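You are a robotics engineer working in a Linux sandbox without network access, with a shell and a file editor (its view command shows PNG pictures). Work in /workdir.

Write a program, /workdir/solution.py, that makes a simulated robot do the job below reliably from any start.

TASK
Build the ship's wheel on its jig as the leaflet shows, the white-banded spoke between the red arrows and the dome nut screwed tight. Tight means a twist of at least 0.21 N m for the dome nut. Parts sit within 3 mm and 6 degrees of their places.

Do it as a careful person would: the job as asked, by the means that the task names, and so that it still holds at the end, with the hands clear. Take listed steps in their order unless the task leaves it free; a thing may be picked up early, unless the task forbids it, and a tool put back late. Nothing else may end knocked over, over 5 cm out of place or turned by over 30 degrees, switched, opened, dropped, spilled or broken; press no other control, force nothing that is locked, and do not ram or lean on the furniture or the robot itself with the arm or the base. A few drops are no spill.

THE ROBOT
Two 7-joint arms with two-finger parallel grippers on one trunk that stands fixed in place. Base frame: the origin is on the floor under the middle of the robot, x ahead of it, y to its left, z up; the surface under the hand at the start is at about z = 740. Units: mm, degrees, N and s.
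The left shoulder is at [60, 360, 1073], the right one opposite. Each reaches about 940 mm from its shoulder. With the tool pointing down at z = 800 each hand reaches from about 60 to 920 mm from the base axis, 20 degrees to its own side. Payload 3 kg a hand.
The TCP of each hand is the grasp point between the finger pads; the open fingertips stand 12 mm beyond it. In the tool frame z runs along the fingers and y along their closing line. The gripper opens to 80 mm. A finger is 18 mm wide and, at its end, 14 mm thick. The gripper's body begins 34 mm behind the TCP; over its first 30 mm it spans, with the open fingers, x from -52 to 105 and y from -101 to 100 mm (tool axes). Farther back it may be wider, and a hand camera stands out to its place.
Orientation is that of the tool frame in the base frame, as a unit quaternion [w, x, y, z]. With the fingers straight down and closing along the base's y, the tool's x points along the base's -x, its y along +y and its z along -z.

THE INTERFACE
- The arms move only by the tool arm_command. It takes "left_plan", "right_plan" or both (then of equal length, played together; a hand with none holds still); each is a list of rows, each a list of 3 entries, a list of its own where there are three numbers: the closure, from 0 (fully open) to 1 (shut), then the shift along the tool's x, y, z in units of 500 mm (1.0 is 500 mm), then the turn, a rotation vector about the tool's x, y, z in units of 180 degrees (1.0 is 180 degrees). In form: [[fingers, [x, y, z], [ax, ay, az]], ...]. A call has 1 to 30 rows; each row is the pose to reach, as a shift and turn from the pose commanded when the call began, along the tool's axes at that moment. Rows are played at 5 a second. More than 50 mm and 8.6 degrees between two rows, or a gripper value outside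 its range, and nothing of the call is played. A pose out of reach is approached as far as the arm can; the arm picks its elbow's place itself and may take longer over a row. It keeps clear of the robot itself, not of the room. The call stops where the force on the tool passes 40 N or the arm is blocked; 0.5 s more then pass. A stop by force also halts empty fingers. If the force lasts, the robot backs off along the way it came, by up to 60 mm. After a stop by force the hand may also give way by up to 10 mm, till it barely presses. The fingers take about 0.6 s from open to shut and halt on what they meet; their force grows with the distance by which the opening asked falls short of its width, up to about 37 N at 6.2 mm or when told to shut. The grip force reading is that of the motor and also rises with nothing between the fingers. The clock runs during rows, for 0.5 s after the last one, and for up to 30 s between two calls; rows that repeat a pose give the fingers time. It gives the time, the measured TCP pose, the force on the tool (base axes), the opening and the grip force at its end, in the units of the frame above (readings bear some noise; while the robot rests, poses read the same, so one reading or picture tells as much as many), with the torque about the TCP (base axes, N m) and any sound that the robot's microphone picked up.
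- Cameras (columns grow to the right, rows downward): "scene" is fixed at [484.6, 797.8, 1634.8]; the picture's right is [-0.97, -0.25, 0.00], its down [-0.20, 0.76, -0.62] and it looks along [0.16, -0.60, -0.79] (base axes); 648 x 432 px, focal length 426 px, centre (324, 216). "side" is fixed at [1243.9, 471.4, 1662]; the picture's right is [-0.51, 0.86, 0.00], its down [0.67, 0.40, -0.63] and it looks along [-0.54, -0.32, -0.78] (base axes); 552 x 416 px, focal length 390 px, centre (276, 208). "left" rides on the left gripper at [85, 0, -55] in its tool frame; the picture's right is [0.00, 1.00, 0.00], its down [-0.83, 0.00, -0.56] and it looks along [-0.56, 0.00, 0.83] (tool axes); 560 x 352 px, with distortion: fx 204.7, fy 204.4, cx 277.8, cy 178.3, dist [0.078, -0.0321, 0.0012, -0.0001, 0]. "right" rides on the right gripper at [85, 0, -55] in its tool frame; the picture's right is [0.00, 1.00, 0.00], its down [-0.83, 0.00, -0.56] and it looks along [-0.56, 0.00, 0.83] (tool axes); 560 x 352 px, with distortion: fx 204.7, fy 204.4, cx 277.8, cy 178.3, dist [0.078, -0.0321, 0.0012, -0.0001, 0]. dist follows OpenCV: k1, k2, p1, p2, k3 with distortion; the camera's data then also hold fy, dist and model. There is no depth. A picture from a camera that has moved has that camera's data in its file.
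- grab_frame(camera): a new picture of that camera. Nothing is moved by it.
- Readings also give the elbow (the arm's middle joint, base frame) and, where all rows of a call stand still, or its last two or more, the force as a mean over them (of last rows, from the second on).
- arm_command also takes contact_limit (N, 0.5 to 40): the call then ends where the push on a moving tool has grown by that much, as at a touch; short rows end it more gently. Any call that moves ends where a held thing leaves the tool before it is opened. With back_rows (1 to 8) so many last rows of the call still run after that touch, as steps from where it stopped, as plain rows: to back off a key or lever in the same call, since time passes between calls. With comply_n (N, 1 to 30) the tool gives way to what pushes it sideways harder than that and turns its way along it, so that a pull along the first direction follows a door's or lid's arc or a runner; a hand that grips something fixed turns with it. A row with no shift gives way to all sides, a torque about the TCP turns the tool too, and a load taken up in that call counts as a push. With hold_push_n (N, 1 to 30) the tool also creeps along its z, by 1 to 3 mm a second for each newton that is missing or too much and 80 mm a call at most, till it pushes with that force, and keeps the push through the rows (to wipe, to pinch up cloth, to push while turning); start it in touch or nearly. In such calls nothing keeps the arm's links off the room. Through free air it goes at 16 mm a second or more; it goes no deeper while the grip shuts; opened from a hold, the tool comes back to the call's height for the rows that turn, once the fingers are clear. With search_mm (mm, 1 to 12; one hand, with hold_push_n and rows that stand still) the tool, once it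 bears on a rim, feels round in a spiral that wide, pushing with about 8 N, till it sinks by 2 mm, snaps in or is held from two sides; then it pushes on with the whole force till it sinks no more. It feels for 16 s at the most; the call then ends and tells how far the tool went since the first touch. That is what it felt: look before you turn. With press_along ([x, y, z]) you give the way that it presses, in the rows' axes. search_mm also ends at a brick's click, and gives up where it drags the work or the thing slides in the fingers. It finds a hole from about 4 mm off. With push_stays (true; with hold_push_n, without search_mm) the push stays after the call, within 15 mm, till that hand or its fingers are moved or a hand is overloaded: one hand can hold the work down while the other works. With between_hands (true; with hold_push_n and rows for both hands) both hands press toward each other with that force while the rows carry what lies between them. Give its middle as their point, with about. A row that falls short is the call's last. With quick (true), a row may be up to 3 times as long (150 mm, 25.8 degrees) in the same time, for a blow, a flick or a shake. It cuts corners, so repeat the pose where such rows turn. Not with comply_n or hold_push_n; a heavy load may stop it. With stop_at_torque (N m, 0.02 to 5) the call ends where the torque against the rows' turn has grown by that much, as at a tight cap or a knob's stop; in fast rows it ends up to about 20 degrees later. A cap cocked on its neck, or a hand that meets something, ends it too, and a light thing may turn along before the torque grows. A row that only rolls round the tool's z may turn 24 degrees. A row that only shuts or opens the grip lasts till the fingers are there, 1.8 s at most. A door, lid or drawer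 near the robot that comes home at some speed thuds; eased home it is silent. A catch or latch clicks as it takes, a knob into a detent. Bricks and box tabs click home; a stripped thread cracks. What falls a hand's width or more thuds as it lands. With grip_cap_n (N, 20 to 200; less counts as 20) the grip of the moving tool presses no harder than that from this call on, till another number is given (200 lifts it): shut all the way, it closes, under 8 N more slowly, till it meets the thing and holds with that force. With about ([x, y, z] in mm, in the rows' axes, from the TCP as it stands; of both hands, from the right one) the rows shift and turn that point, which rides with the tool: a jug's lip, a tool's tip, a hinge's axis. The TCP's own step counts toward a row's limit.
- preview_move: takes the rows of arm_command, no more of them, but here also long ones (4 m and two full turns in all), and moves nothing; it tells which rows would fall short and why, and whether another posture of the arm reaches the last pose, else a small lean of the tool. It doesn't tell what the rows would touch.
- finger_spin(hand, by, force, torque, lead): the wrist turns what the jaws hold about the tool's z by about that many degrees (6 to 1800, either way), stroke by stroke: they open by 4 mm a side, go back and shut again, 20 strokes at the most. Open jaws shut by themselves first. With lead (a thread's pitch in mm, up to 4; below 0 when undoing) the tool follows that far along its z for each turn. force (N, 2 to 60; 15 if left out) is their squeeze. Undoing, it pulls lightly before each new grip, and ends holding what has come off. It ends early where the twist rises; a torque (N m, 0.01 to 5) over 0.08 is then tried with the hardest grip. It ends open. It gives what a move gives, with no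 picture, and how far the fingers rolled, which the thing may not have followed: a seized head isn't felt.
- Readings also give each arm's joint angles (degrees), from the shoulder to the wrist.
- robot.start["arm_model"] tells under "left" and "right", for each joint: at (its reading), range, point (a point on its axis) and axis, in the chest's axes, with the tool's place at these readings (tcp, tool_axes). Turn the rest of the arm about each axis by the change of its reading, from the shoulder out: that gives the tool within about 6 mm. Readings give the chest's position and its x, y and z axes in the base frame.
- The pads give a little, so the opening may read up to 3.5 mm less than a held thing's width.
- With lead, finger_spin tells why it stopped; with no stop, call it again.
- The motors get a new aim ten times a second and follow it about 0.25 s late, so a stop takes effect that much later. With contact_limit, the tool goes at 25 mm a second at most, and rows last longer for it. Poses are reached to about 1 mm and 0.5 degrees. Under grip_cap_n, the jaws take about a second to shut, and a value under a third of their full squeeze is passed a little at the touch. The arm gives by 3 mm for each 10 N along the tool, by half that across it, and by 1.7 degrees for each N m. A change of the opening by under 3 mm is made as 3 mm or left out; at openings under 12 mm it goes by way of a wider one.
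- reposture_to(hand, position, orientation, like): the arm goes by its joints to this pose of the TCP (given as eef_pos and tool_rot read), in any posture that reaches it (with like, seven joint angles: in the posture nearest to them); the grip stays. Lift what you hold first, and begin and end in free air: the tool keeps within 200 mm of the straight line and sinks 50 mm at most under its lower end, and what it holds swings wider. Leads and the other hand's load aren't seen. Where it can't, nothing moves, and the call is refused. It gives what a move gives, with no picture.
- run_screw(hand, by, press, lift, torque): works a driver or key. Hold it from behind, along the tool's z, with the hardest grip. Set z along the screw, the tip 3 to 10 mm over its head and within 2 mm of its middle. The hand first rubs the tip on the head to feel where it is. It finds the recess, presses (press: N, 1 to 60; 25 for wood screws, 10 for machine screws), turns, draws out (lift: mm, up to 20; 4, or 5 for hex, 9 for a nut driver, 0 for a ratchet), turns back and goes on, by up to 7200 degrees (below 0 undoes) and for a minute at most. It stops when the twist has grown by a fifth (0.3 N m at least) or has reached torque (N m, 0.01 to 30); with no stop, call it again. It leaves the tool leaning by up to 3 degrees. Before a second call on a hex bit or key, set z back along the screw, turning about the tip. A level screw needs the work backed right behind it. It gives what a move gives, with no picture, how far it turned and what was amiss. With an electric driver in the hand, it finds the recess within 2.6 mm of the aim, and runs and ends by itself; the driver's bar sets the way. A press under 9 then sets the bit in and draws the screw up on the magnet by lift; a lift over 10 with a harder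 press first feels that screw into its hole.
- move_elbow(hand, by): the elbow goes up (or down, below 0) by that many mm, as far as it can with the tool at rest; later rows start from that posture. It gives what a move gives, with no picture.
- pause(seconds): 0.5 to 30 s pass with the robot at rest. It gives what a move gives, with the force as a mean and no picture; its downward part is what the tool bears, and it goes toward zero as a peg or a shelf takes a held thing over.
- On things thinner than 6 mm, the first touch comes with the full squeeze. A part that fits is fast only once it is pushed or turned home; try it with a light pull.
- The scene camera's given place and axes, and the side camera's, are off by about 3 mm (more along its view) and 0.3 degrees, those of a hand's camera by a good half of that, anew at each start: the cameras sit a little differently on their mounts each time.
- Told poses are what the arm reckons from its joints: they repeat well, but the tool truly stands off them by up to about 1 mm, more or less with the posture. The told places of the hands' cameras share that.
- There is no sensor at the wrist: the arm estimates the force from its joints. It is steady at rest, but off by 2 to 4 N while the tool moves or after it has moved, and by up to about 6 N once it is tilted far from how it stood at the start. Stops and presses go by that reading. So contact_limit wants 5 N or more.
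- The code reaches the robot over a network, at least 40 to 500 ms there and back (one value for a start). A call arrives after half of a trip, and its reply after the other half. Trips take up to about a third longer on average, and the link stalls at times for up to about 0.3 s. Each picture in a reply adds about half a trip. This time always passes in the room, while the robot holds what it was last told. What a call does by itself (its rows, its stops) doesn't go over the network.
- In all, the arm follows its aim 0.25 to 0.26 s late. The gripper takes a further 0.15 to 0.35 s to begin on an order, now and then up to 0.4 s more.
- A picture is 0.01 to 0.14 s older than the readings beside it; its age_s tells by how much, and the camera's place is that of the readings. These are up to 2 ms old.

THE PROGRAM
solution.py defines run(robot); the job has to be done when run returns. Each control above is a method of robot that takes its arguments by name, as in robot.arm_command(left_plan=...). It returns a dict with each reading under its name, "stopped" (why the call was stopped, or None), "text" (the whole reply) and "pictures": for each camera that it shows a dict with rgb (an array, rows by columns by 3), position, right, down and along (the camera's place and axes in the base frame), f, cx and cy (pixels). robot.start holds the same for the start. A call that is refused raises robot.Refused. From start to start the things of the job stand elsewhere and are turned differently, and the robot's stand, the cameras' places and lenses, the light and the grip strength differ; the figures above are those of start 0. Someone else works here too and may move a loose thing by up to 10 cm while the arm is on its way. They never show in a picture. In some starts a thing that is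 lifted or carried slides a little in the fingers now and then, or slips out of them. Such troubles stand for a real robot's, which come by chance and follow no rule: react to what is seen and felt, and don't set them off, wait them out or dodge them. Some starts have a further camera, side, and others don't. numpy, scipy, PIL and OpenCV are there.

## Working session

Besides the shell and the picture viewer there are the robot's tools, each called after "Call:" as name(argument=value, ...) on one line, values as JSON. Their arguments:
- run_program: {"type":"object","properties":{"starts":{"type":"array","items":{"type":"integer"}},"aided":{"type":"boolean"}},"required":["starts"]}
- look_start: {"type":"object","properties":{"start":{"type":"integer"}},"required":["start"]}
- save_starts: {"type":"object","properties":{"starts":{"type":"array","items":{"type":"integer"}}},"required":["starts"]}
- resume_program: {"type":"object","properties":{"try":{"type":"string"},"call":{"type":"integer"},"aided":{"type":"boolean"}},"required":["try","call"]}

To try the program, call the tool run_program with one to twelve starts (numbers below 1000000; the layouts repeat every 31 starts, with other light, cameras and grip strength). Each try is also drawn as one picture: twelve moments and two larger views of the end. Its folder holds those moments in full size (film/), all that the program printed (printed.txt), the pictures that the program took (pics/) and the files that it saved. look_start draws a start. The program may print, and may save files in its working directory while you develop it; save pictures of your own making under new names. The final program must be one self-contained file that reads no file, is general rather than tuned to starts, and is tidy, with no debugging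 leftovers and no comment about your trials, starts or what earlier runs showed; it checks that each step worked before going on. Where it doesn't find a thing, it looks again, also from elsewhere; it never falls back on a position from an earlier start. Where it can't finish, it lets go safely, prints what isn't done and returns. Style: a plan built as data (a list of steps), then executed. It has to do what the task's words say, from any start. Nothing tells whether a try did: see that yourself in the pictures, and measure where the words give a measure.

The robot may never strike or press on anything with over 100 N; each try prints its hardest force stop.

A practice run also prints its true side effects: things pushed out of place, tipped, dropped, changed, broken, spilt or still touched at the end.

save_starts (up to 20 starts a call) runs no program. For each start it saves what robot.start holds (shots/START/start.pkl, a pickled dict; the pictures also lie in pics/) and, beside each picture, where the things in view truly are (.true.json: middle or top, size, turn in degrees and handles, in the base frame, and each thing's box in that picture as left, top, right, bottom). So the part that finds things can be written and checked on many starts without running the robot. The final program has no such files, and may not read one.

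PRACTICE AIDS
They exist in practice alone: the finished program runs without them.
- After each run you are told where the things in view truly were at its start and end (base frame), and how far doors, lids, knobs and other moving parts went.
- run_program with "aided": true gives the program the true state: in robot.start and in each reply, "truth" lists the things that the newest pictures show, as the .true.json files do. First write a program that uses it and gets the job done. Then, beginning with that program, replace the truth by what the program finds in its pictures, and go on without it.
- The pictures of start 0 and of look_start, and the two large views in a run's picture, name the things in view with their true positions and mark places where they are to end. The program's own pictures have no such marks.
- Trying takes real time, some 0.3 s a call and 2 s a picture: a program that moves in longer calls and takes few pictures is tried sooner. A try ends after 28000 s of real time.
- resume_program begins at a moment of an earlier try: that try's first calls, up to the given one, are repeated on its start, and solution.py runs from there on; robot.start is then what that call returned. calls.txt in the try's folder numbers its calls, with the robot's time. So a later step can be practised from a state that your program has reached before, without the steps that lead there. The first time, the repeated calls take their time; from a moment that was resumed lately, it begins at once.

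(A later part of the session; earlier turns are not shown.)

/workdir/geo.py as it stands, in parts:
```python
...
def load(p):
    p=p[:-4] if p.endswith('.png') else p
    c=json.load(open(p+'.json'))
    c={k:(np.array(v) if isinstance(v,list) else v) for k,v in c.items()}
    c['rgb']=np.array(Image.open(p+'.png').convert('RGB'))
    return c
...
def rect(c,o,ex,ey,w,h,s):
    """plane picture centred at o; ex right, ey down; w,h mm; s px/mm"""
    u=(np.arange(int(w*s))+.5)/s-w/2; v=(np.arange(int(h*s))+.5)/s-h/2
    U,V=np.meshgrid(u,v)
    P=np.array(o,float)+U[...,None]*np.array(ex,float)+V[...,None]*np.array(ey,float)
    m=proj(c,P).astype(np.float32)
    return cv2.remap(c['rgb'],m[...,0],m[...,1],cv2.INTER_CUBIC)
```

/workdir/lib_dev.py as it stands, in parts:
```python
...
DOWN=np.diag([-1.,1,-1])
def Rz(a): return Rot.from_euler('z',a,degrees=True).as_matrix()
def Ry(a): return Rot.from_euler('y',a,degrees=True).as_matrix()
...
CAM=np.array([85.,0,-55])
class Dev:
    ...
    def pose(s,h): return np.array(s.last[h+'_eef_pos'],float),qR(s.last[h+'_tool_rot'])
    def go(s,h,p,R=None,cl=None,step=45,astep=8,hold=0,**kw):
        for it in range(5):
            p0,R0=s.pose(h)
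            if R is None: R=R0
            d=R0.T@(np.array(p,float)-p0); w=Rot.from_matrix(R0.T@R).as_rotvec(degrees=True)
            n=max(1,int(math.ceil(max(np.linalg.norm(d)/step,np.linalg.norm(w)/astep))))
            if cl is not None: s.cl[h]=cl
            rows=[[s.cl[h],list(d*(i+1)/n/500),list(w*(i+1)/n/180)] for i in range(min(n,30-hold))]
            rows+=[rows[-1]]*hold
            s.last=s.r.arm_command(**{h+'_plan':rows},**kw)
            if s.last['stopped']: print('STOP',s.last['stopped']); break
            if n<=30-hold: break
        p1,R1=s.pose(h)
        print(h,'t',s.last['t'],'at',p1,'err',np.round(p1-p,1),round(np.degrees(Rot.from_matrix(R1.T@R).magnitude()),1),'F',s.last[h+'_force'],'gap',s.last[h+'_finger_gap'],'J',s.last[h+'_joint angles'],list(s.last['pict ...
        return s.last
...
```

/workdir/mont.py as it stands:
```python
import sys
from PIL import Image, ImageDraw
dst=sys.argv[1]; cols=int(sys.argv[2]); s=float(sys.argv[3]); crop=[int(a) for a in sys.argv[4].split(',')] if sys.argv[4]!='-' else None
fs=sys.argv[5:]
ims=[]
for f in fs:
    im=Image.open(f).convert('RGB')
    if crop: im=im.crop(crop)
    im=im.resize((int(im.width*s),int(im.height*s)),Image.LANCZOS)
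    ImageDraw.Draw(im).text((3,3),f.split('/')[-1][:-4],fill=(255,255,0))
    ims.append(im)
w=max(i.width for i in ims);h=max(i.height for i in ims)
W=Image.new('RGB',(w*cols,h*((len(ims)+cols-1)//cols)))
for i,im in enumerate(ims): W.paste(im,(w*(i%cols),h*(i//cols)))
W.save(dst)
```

View /workdir/v/a.png

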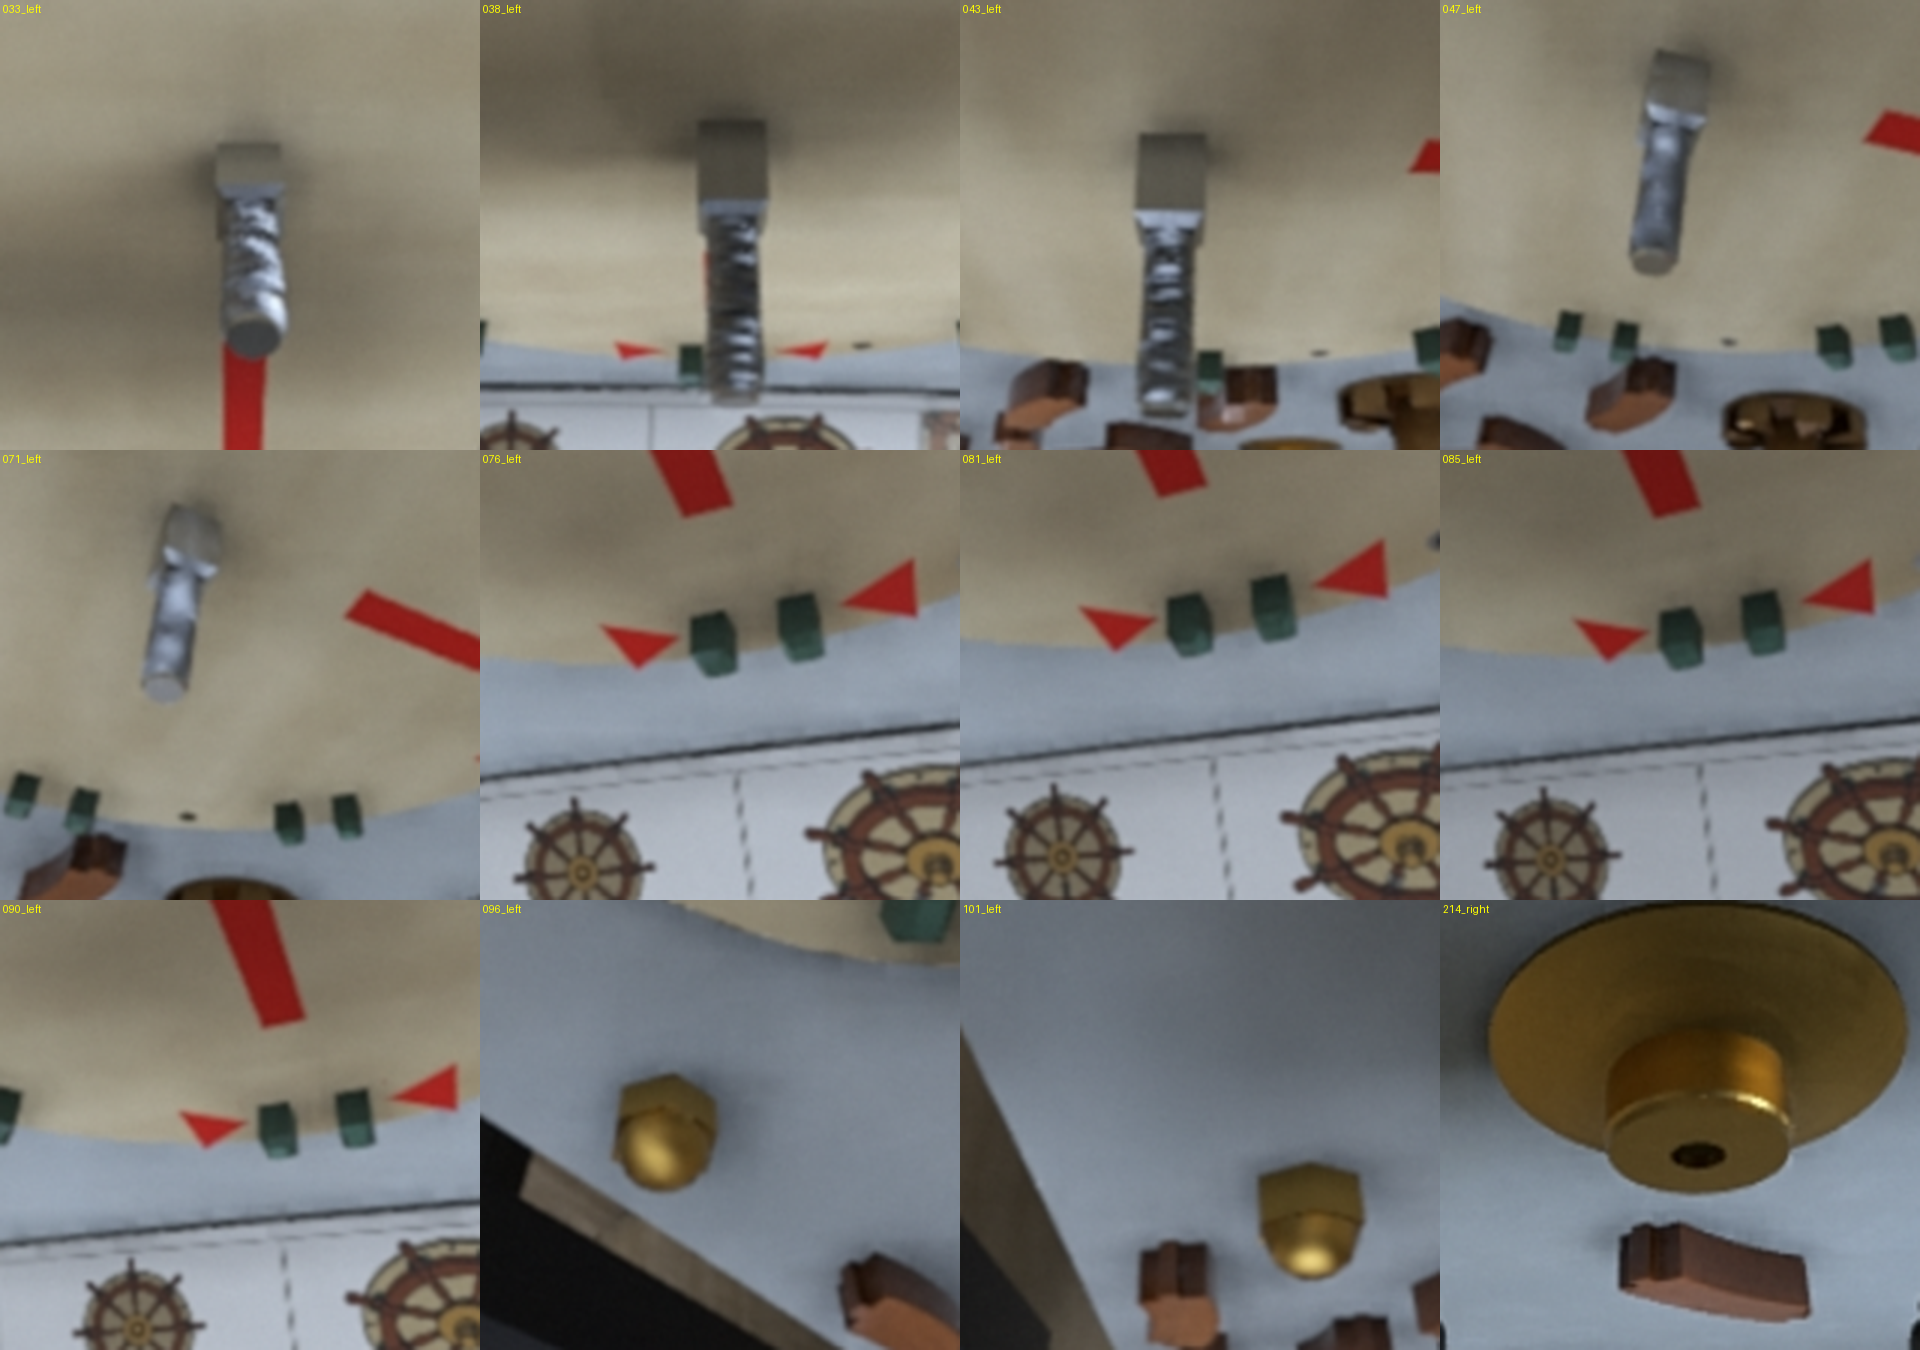

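View /workdir/v/b.png

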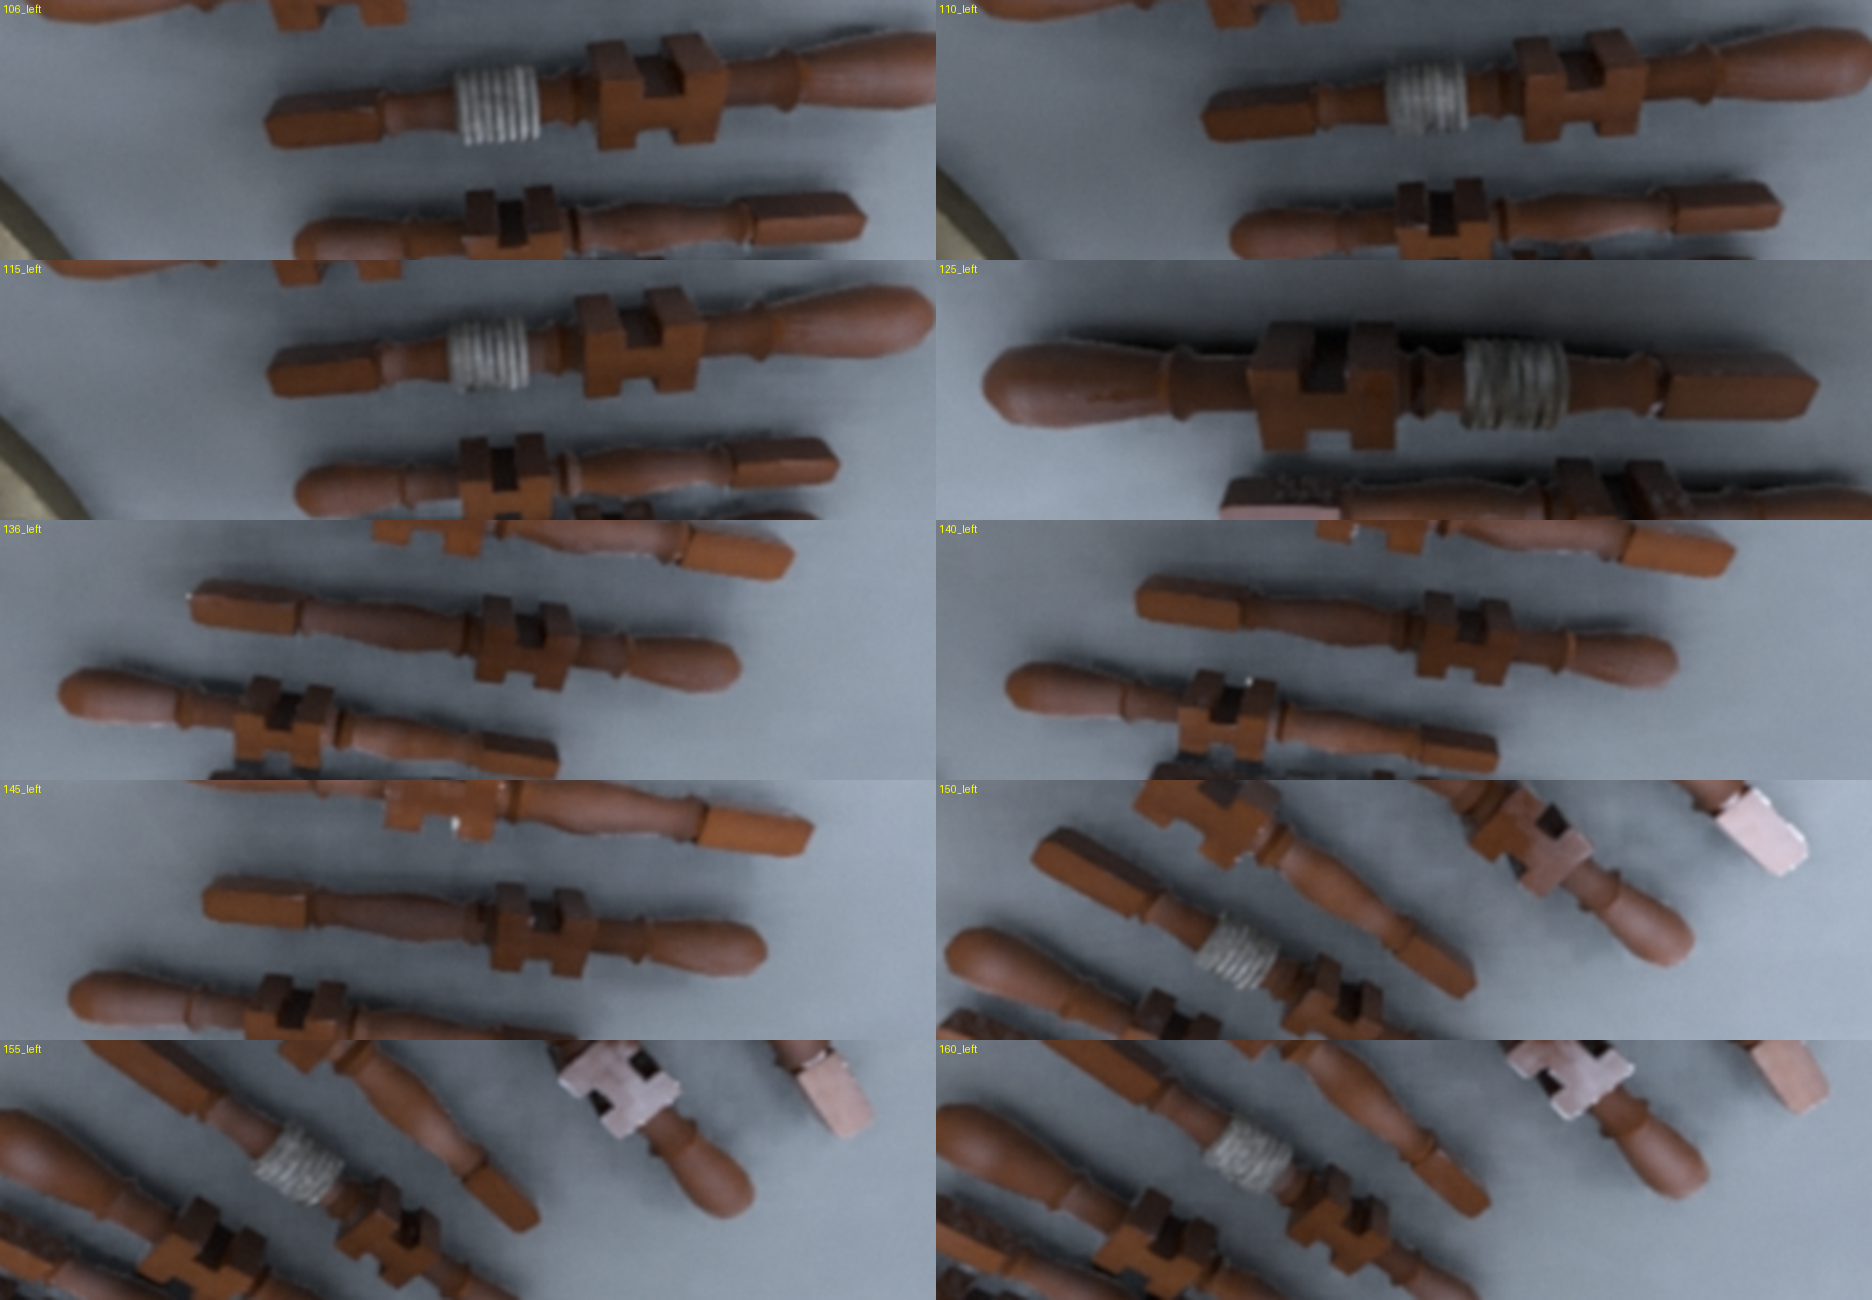

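```bash
cd /workdir; grep -B1 SHOT runs/005_start5/printed.txt | grep -v '^--' | sed 's/ F \[[^]]*\] gap [0-9.]*//; s/ \[\]//' | paste - - | sed -n '13,47p' | sed 's/  */ /g' | cut -c1-190
```

```text
left t 28.4 at [504.6 117.7 818.5] err [-0.2 0.7 0.1] 0.3 J [38.1, 20.2, -8.6, 135.7, 7.8, 24.3, 22.9]	SHOT ('post', 0, 0)
left t 32.3 at [480.7 116.8 820.1] err [ 0.4 -0.2 0.4] 0.3 J [84.5, 31.2, -54.0, 149.6, -30.8, -13.8, 71.3]	SHOT ('post', 0, -28)
left t 38.0 at [490.5 126.6 818.8] err [ 0.5 -0.1 -0.9] 0.6 J [-4.3, 39.0, 18.7, 111.4, -147.2, -30.4, 71.9]	SHOT ('post', -90, -28)
left t 41.1 at [492.9 125. 846.6] err [-32.9 8. 40.8] 87.4 J [-1.6, 35.4, 21.8, 108.5, -163.8, -32.8, 106.7]	SHOT ('post', 0, 28)
left t 44.1 at [491.7 124.2 849.3] err [-37.2 7.2 -67.6] 88.1 J [0.2, 34.5, 20.2, 108.8, -163.6, -33.0, 109.3]	SHOT ('jig', 0, 34)
left t 47.4 at [484.1 124.5 858. ] err [ 26.4 7.5 -60.3] 67.0 J [9.6, 30.2, 10.8, 111.4, -159.8, -32.6, 119.8]	SHOT ('jig', 0, 10)
left t 50.4 at [482.5 126.5 859.3] err [ -7.5 -22.8 -59. ] 37.6 J [10.7, 29.6, 9.9, 111.7, -160.7, -32.6, 119.5]	SHOT ('jig', -90, 10)
left t 53.3 at [483. 126.4 860.1] err [-39.3 9.4 -58.2] 111.1 J [11.3, 29.5, 10.3, 111.3, -163.3, -32.7, 115.1]	SHOT ('jig', -180, 10)
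left t 57.1 at [500.2 126.4 853.8] err [-144.6 9.4 50.4] 65.7 J [17.9, 31.1, 2.6, 108.6, -160.2, -32.8, 119.9]	SHOT ('pegs', 0, 0)
left t 61.3 at [585.6 120.4 841.5] err [-34.7 3.4 36.8] 18.6 J [64.5, 46.5, -55.9, 113.4, -99.2, -32.7, 118.8]	SHOT ('pegs', 0, -28)
left t 64.3 at [585.1 122. 848.7] err [-78.8 5. 56.1] 53.3 J [65.4, 46.3, -57.3, 113.5, -100.0, -33.4, 119.7]	SHOT ('pegs', 0, 25)
left t 67.2 at [578.8 121.9 847.8] err [243.5 109.9 60.9] 61.8 J [65.3, 44.8, -56.5, 115.5, -98.6, -32.7, 117.5]	SHOT ('nut', 0, 34)
left t 70.2 at [558.4 116.1 846.9] err [247.6 104.1 43.5] 30.0 J [68.7, 44.0, -58.1, 118.5, -98.4, -32.7, 118.5]	SHOT ('nut', 0, 0)
left t 76.8 at [318.4 25.6 839.1] err [28.5 13.6 33.9] 47.9 J [45.7, 27.1, -0.1, 119.2, -164.5, -32.9, 80.4]	SHOT ('nut', -180, -10)
left t 81.5 at [296.2 19.5 805.6] err [0.2 0.4 0.5] 0.4 J [-8.6, 32.4, 41.7, 142.0, -122.5, -1.8, 59.2]	SHOT ('nut', -90, -25)
left t 86.8 at [440.3 431.5 823.1] err [-13.5 -32.5 23.7] 7.2 J [21.9, 30.4, -43.4, 129.7, -136.6, -33.3, 118.3]	SHOT ('king', 0, 0)
left t 89.7 at [438.4 432.8 828.4] err [-39.9 -31.2 45.5] 37.1 J [22.7, 29.3, -44.3, 130.5, -137.2, -32.9, 118.5]	SHOT ('king', 0, 34)
left t 92.7 at [437.4 433.6 830.7] err [-32. -30.4 39.3] 24.0 J [22.6, 28.5, -44.5, 131.1, -137.2, -32.6, 117.9]	SHOT ('king', 0, 20)
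left t 98.2 at [439.1 449.9 799.7] err [0.1 0.7 0.3] 0.4 J [4.6, 30.6, -23.7, 124.8, -155.1, -28.8, 51.9]	SHOT ('king', -90, 0)
left t 104.1 at [424.4 464. 799. ] err [ 0.2 0. -0.4] 0.4 J [-5.4, 28.8, -14.2, 125.6, -164.8, -27.5, -31.5]	SHOT ('king', -180, 0)
left t 112.6 at [438.8 478.8 799.5] err [-0.2 0. 0.1] 0.2 J [-6.5, 30.6, -14.5, 122.2, -164.8, -28.8, -122.6]	SHOT ('king', 90, 0)
left t 117.8 at [333.9 461.4 846.2] err [15.1 -0.6 46.8] 10.3 J [6.5, 12.6, -31.0, 144.5, -164.8, -25.2, -207.4]	SHOT ('spoke', 0, 0)
left t 120.7 at [332.2 459.5 848.2] err [35.3 -2.5 47.1] 25.8 J [8.3, 11.3, -33.1, 145.7, -164.1, -24.3, -208.4]	SHOT ('spoke', 0, -25)
left t 123.7 at [336.1 457.4 840.1] err [ 1.7 -4.6 48.7] 17.5 J [9.6, 17.6, -32.8, 141.0, -163.5, -29.5, -208.8]	SHOT ('spoke', 0, 20)
left t 128.1 at [383. 463.8 842.7] err [-217.2 -37.2 43.3] 140.7 J [2.5, 21.1, -24.8, 132.6, -163.5, -32.5, -176.2]	SHOT ('spoke', -180, 0)
left t 131.4 at [394.1 465.3 843.7] err [-230.6 -35.7 43. ] 134.3 J [6.6, 22.2, -27.8, 130.9, -163.8, -32.8, -166.9]	SHOT ('spoke', -180, -28)
left t 135.4 at [399.5 465.2 846. ] err [-245.9 -35.8 54.6] 48.4 J [6.7, 22.2, -27.5, 130.3, -164.3, -32.8, -167.5]	SHOT ('spoke', 0, 20)
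right t 141.3 at [ 625.6 -122.5 810.4] err [ 0.6 -0.5 -0.1] 0.1 J [12.2, 34.1, 10.6, 112.6, -10.4, 34.1, 29.6]	SHOT ('hub', 0, 0)
right t 145.7 at [ 651.8 -122.7 794.5] err [-0.5 -0.7 -0.4] 0.2 J [9.8, 59.1, 13.5, 67.4, -0.4, 86.6, 20.2]	SHOT ('hub', 0, 34)
right t 149.7 at [ 641.9 -121.7 803.7] err [-0.3 0.3 0.4] 0.3 J [9.9, 45.5, 12.8, 90.3, -2.3, 63.7, 21.9]	SHOT ('hub', 0, 20)
right t 154.2 at [ 601.8 -121.7 810.4] err [ 0.2 0.3 -0.3] 0.3 J [42.3, 31.8, -22.1, 128.3, -38.3, -1.1, 64.0]	SHOT ('hub', 0, -25)
right t 159.8 at [ 612.8 -110.1 810.8] err [-0.2 -0.1 0.3] 0.2 J [-6.4, 38.0, 31.1, 112.7, -31.0, 37.9, -45.5]	SHOT ('hub', 90, 0)
right t 168.4 at [ 613.2 -134.2 810.2] err [ 0.2 -0.2 -0.3] 0.2 J [24.5, 31.6, -2.3, 116.4, 2.4, 32.0, 110.5]	SHOT ('hub', -90, 0)
right t 172.9 at [ 606.2 -126.8 850.6] err [ 5.2 -4.8 40.1] 41.3 J [91.0, 83.1, -84.4, 111.6, 85.6, 82.2, 118.8]	SHOT ('hub', -180, 0)
right t 180.8 at [ 589.4 -314.1 804.5] err [ 0.4 -0.1 -0. ] 0.3 J [80.1, 81.2, -78.5, 123.5, 88.7, 75.5, -42.2]	SHOT ('cap', 0, 0)
```

```bash
cd /workdir; cat >> geo.py <<'E'
from PIL import ImageDraw
def top(c,o,yaw,w,h,s,grid=10,gain=1.3):
    a=np.radians(yaw);ex=np.array([np.cos(a),np.sin(a),0]);ey=np.array([np.sin(a),-np.cos(a),0])
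    im=Image.fromarray(np.clip(rect(c,o,ex,ey,w,h,s)*gain,0,255).astype(np.uint8))
    d=ImageDraw.Draw(im)
    for x in np.arange(-(w/2//grid)*grid,w/2,grid):
        for y in np.arange(-(h/2//grid)*grid,h/2,grid):
            u,v=(x+w/2)*s,(h/2-y)*s
            r=4 if x==0 or y==0 else 1
            d.line([u-r,v,u+r,v],fill=(0,255,0));d.line([u,v-r,u,v+r],fill=(0,255,0))
    return im
def sheet(ims,cols,dst):
    w=max(i.width for i in ims);h=max(i.height for i in ims)
    W=Image.new('RGB',(w*cols,h*((len(ims)+cols-1)//cols)))
    for i,im in enumerate(ims): W.paste(im,(w*(i%cols),h*(i//cols)))
    W.save(dst)
E
python3 - <<'E'
from geo import *
P='runs/005_start5/pics/%03d_right'
ims=[top(load(P%171),[613,-122,758],30,100,100,6),top(load(P%171),[613,-122,776],30,100,100,6),top(load(P%166),[613,-122,758],30,100,100,6),
top(load(P%205),[577,-314,744],0,100,100,6),top(load(P%227),[514,-110,760],-13,100,100,6),top(load(P%223),[514,-110,760],-13,100,100,6)]
sheet(ims,3,'v/a.png')
E
P=runs/005_start5/pics; python3 mont.py v/b.png 3 3.6 195,100,365,250 $P/{180,166,184,236,245,218}_right.png
```

```text
(no output)
```

View /workdir/v/a.png

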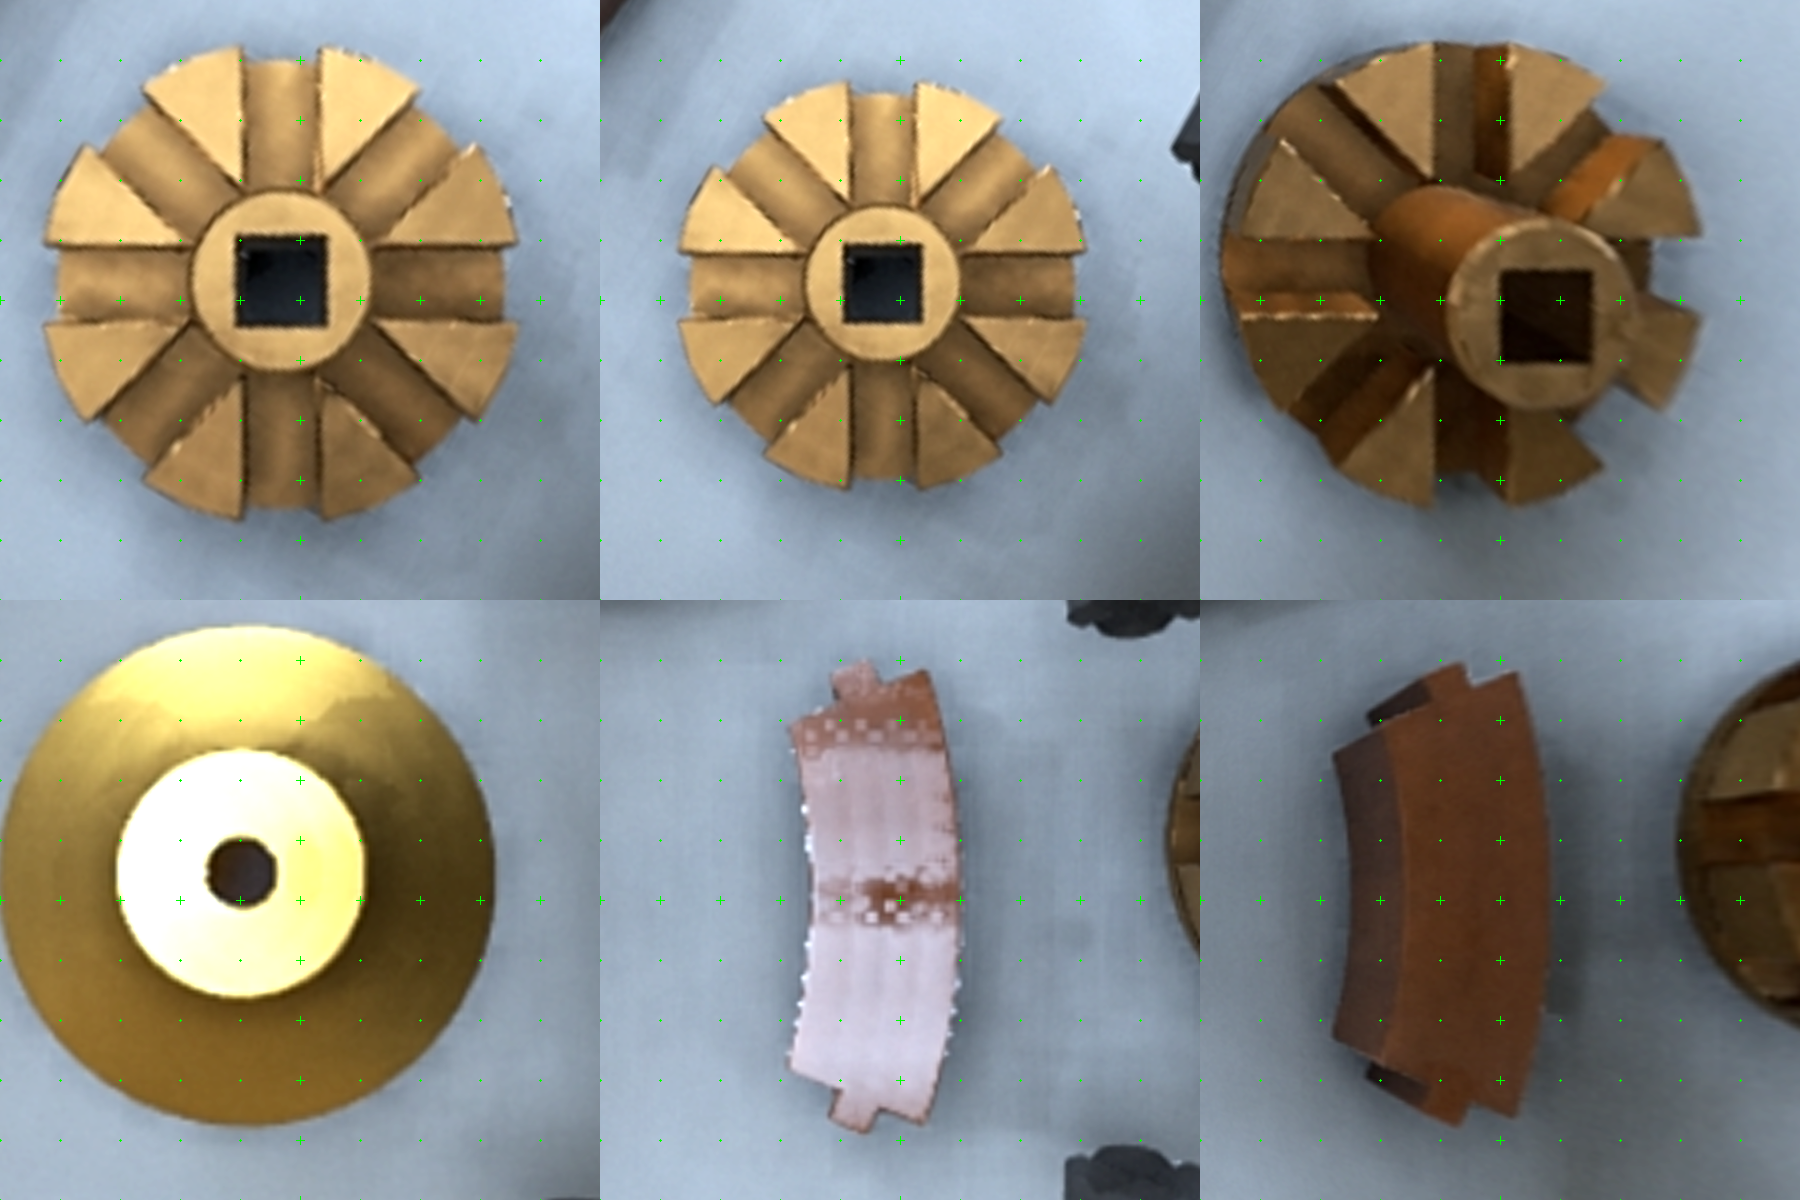

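View /workdir/v/b.png

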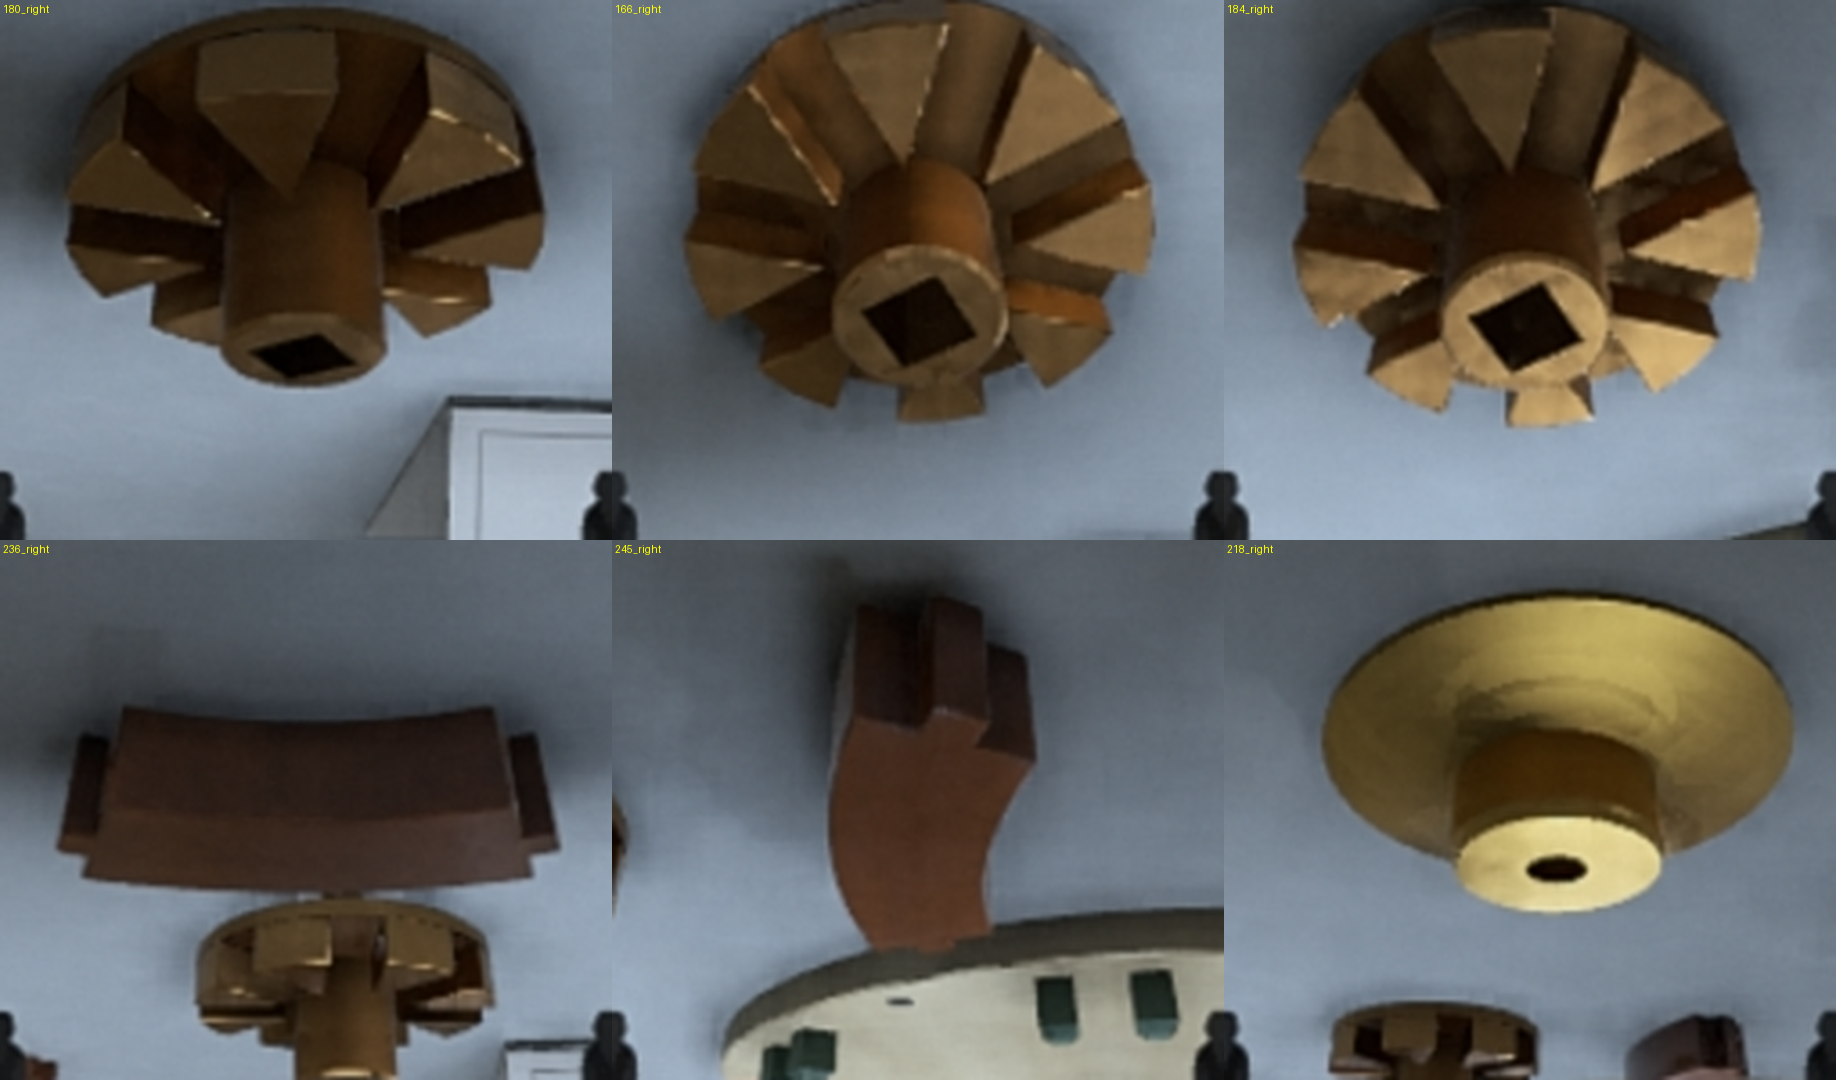

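```bash
cd /workdir; cat lib_dev.py > solution.py; sed -i "s/^        print(h,'t'/        if 0: print(h,'t'/" solution.py; cat >> solution.py <<'E'
AL=np.array([-0.5618,0,0.8273])
def run(robot):
    D=Dev(robot)
    Y={'left':0,'right':0}
    def shot(h,p,yaw,tilt,tag):
        R=Rz(yaw)@Ry(tilt)@DOWN
        p0,R0=D.pose(h)
        if p0[2]<840: D.go(h,[p0[0],p0[1],850])
        if abs(yaw-Y[h])>120: D.go(h,[p[0],p[1],max(p[2],850)],Rz((yaw+Y[h])/2)@DOWN)
        Y[h]=yaw
        D.go(h,[p[0],p[1],max(p[2],850)],R)
        if p[2]<850: D.go(h,p,R,hold=2)
        robot.grab_frame(camera=h)
        p1,R1=D.pose(h)
        print('SHOT',tag,yaw,tilt,np.round(p1-p,1),round(np.degrees(Rot.from_matrix(R1.T@R).magnitude()),1),np.round(D.last[h+'_joint angles']).astype(int).tolist())
    def orbit(h,t,dist,views,tag):
        for yaw,tilt in views:
            R=Rz(yaw)@Ry(tilt)@DOWN
            shot(h,np.array(t,float)-R@AL*dist-R@CAM,yaw,tilt,tag)
    for yaw in (45,-45,-135,-210): shot('left',np.array([490,117,880.]),yaw,0,'jig')
    orbit('left',[490,117,750],250,[(0,34)],'jig')
    orbit('left',[630,117,755],120,[(0,34),(0,0),(-90,0),(-180,0)],'pegs')
    orbit('left',[490,117,770],125,[(-180,0),(-90,0),(0,34)],'post')
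    orbit('left',[296,12,755],125,[(0,34),(0,0),(-90,0),(-180,0)],'nut')
    orbit('left',[615,501,751],122,[(-180,-25),(-180,0),(-90,0),(0,0),(0,34),(0,20),(90,0)],'spoke')
    orbit('left',[439,464,751],122,[(0,34),(0,0),(-180,0)],'king')
    shot('left',np.array([304,462,780.]),-90,0,'near')
    shot('left',np.array([304,462,780.]),60,0,'near')
    D.go('left',[500,450,950],DOWN)
    Y['left']=0
    for yaw in (-45,45,135,210): shot('right',np.array([490,117,880.]),yaw,0,'jig')
    shot('right',np.array([291,-126,780.]),90,0,'near')
    shot('right',np.array([303,-250,780.]),90,0,'near')
    shot('right',np.array([303,-250,780.]),-60,0,'near')
    D.go('right',[500,-350,950],DOWN)
E
```

```text
(no output)
```

Call:
run_program(starts=[5])

```text
start 5: the program ran to its end; ended at 180 s after 125 calls; force stops 0; side effects: none; picture: runs/006_start5/film.png
truly, at the start (base frame, mm): wheel hub middle [613.0, -122.0, 758.0], turned 30.0 degrees; wheel spoke middle [530.0, 464.0, 751.0], turned 90.0 degrees; rim segment middle [291.0, -126.0, 750.0], turned 0.0 degrees; wheel spoke middle [397.0, 422.0, 751.0], turned -92.0 degrees; rim segment middle [303.0, -250.0, 750.0], turned -175.0 degrees; king spoke middle [439.0, 464.0, 751.0], turned 90.0 degrees; rim segment middle [412.0, -104.0, 750.0], turned 152.0 degrees; wheel spoke middle [615.0, 501.0, 751.0], turned 90.0 degrees; rim segment middle [374.0, -218.0, 750.0], turned -9.0 degrees; wheel spoke middle [304.0, 462.0, 751.0], turned -90.0 degrees; rim segment middle [402.0, -349.0, 750.0], turned -61.0 degrees; wheel spoke middle [490.0, 456.0, 751.0], turned -90.0 degrees; rim segment middle [461.0, -247.0, 750.0], turned 41.0 degrees; wheel spoke middle [570.0, 424.0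, 751.0], turned -88.0 degrees; rim segment middle [514.0, -110.0, 750.0], turned -13.0 degrees; wheel spoke middle [347.0, 468.0, 751.0], turned 92.0 degrees
truly, at the end (base frame, mm): wheel hub middle [613.0, -122.0, 758.0], turned 30.0 degrees; wheel spoke middle [530.0, 464.0, 751.0], turned 90.0 degrees; rim segment middle [291.0, -126.0, 750.0], turned 0.0 degrees; wheel spoke middle [397.0, 422.0, 751.0], turned -92.0 degrees; rim segment middle [303.0, -250.0, 750.0], turned -175.0 degrees; king spoke middle [439.0, 464.0, 751.0], turned 90.0 degrees; rim segment middle [412.0, -104.0, 750.0], turned 152.0 degrees; wheel spoke middle [615.0, 501.0, 751.0], turned 90.0 degrees; rim segment middle [374.0, -218.0, 750.0], turned -9.0 degrees; wheel spoke middle [304.0, 462.0, 751.0], turned -90.0 degrees; rim segment middle [402.0, -349.0, 750.0], turned -61.0 degrees; wheel spoke middle [490.0, 456.0, 751.0], turned -90.0 degrees; rim segment middle [461.0, -247.0, 750.0], turned 41.0 degrees; wheel spoke middle [576.0, 365.0, 751.0], turned -87.0 degrees; rim segment middle [514.0, -110.0, 750.0], turned -13.0 degrees; wheel spoke middle [347.0, 468.0, 751.0], turned 92.0 degrees
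2, 139, -5, 32, -12]
SHOT jig -135 0 [-0.6  0.6 -0.4] 0.4 [6, 11, 23, 138, -8, 32, -100]
SHOT jig -210 0 [-0.2 -0.7 -0.2] 0.1 [-4, 12, 32, 139, -12, 32, -172]
SHOT jig 0 34 [-0.  -0.2 -0.2] 0.6 [16, 27, 8, 104, 9, 81, 19]
SHOT pegs 0 34 [0.3 0.4 0. ] 0.4 [16, 64, 5, 58, 6, 90, 18]
SHOT pegs 0 0 [-0.4 -0.6  0. ] 0.7 [22, 38, 0, 107, 0, 35, 22]
SHOT pegs -90 0 [-0.7  0.3  0.2] 0.4 [9, 38, 16, 109, -16, 35, -55]
SHOT pegs -180 0 [-0.1  0.6  0.1] 0.3 [-7, 39, 30, 113, -32, 36, -135]
SHOT post -180 0 [-0.3 -0.2  0.3] 0.5 [-10, 22, 36, 139, -30, 26, -128]
SHOT post -90 0 [-0.7  0.2 -0.5] 0.3 [6, 21, 23, 136, -19, 25, -46]
SHOT post 0 34 [-0.   0.7  0.2] 0.5 [12, 38, 12, 105, 6, 69, 20]
SHOT nut 0 34 [-0.3  0.5  0.9] 0.1 [22, 28, 22, 130, 16, 50, 30]
SHOT nut 0 0 [ 0.3  0.1 -1.1] 0.2 [36, 15, 16, 150, -15, 16, 65]
SHOT nut -90 0 [ 0.   1.1 -0.6] 0.4 [29, 17, 24, 149, -23, 17, -16]
SHOT nut -180 0 [-0.2  0.4 -0.3] 0.2 [19, 16, 32, 152, -31, 17, -100]
SHOT spoke -180 -25 [0.4 0.5 0.5] 0.3 [-25, 42, 14, 98, -16, 67, -182]
SHOT spoke -180 0 [-0.5 -0.2  0.1] 0.4 [-31, 30, 15, 125, -17, 27, -183]
SHOT spoke -90 0 [-0.5 -0.1  0.3] 0.3 [-16, 30, 3, 122, -4, 28, -100]
SHOT spoke 0 0 [-0.2  0.  -0.4] 0.4 [-2, 33, -11, 118, 12, 31, -22]
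SHOT spoke 0 34 [-0.  -0.3  0.6] 0.2 [-2, 55, -13, 76, 4, 82, -14]
SHOT spoke 0 20 [ 0.3 -0.3 -0. ] 0.4 [0, 44, -14, 96, 6, 61, -16]
SHOT spoke 90 0 [-0.3  0.2 -0. ] 0.3 [11, 34, -26, 119, 28, 32, 55]
SHOT king 0 34 [ 0.1 -0.2  0.2] 0.2 [5, 30, -16, 124, 2, 60, -13]
SHOT king 0 0 [-0.4 -0.4 -0.4] 0.2 [1, 14, -13, 153, 14, 13, -25]
SHOT king -180 0 [-0.3  0.5 -0.5] 0.5 [-3, 11, -10, 159, 13, 10, -205]
SHOT near -90 0 [ 0.  -0.1  0.2] 0.3 [-104, -38, 111, 168, 94, 35, -174]
SHOT near 60 0 [-0.7  0.1 -0.3] 0.2 [-96, -55, 108, 168, 100, 52, -22]
SHOT jig -45 0 [ 0.9 -0.2  0.9] 0.3 [25, 32, 25, 106, -18, 46, 104]
SHOT jig 45 0 [-0.4  1.1 -0.4] 0.3 [12, 38, 40, 104, -32, 50, 22]
SHOT jig 135 0 [ 0.1 -0.9 -0.5] 0.1 [0, 46, 55, 104, -46, 56, -60]
SHOT jig 210 0 [-0.3 -0.1  0.5] 0.2 [-5, 54, 64, 103, -56, 62, -130]
SHOT near 90 0 [-0.7 -0.8  0.2] 0.3 [-1, 16, 32, 162, -57, 10, -3]
STOP stopped in row 3 (right hand): the arm was blocked; the commanded pose is now the measured one
SHOT near 90 0 [-5.4 39.1 60.6] 0.4 [-100, 19, 115, 174, -51, 22, -25]
SHOT near -60 0 [-4.8 38.  60.7] 148.1 [-100, 19, 115, 174, -51, 22, -23]
STOP stopped in row 3 (right hand): the arm was blocked (forearm on something outside); the commanded pose is now the measured one
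```

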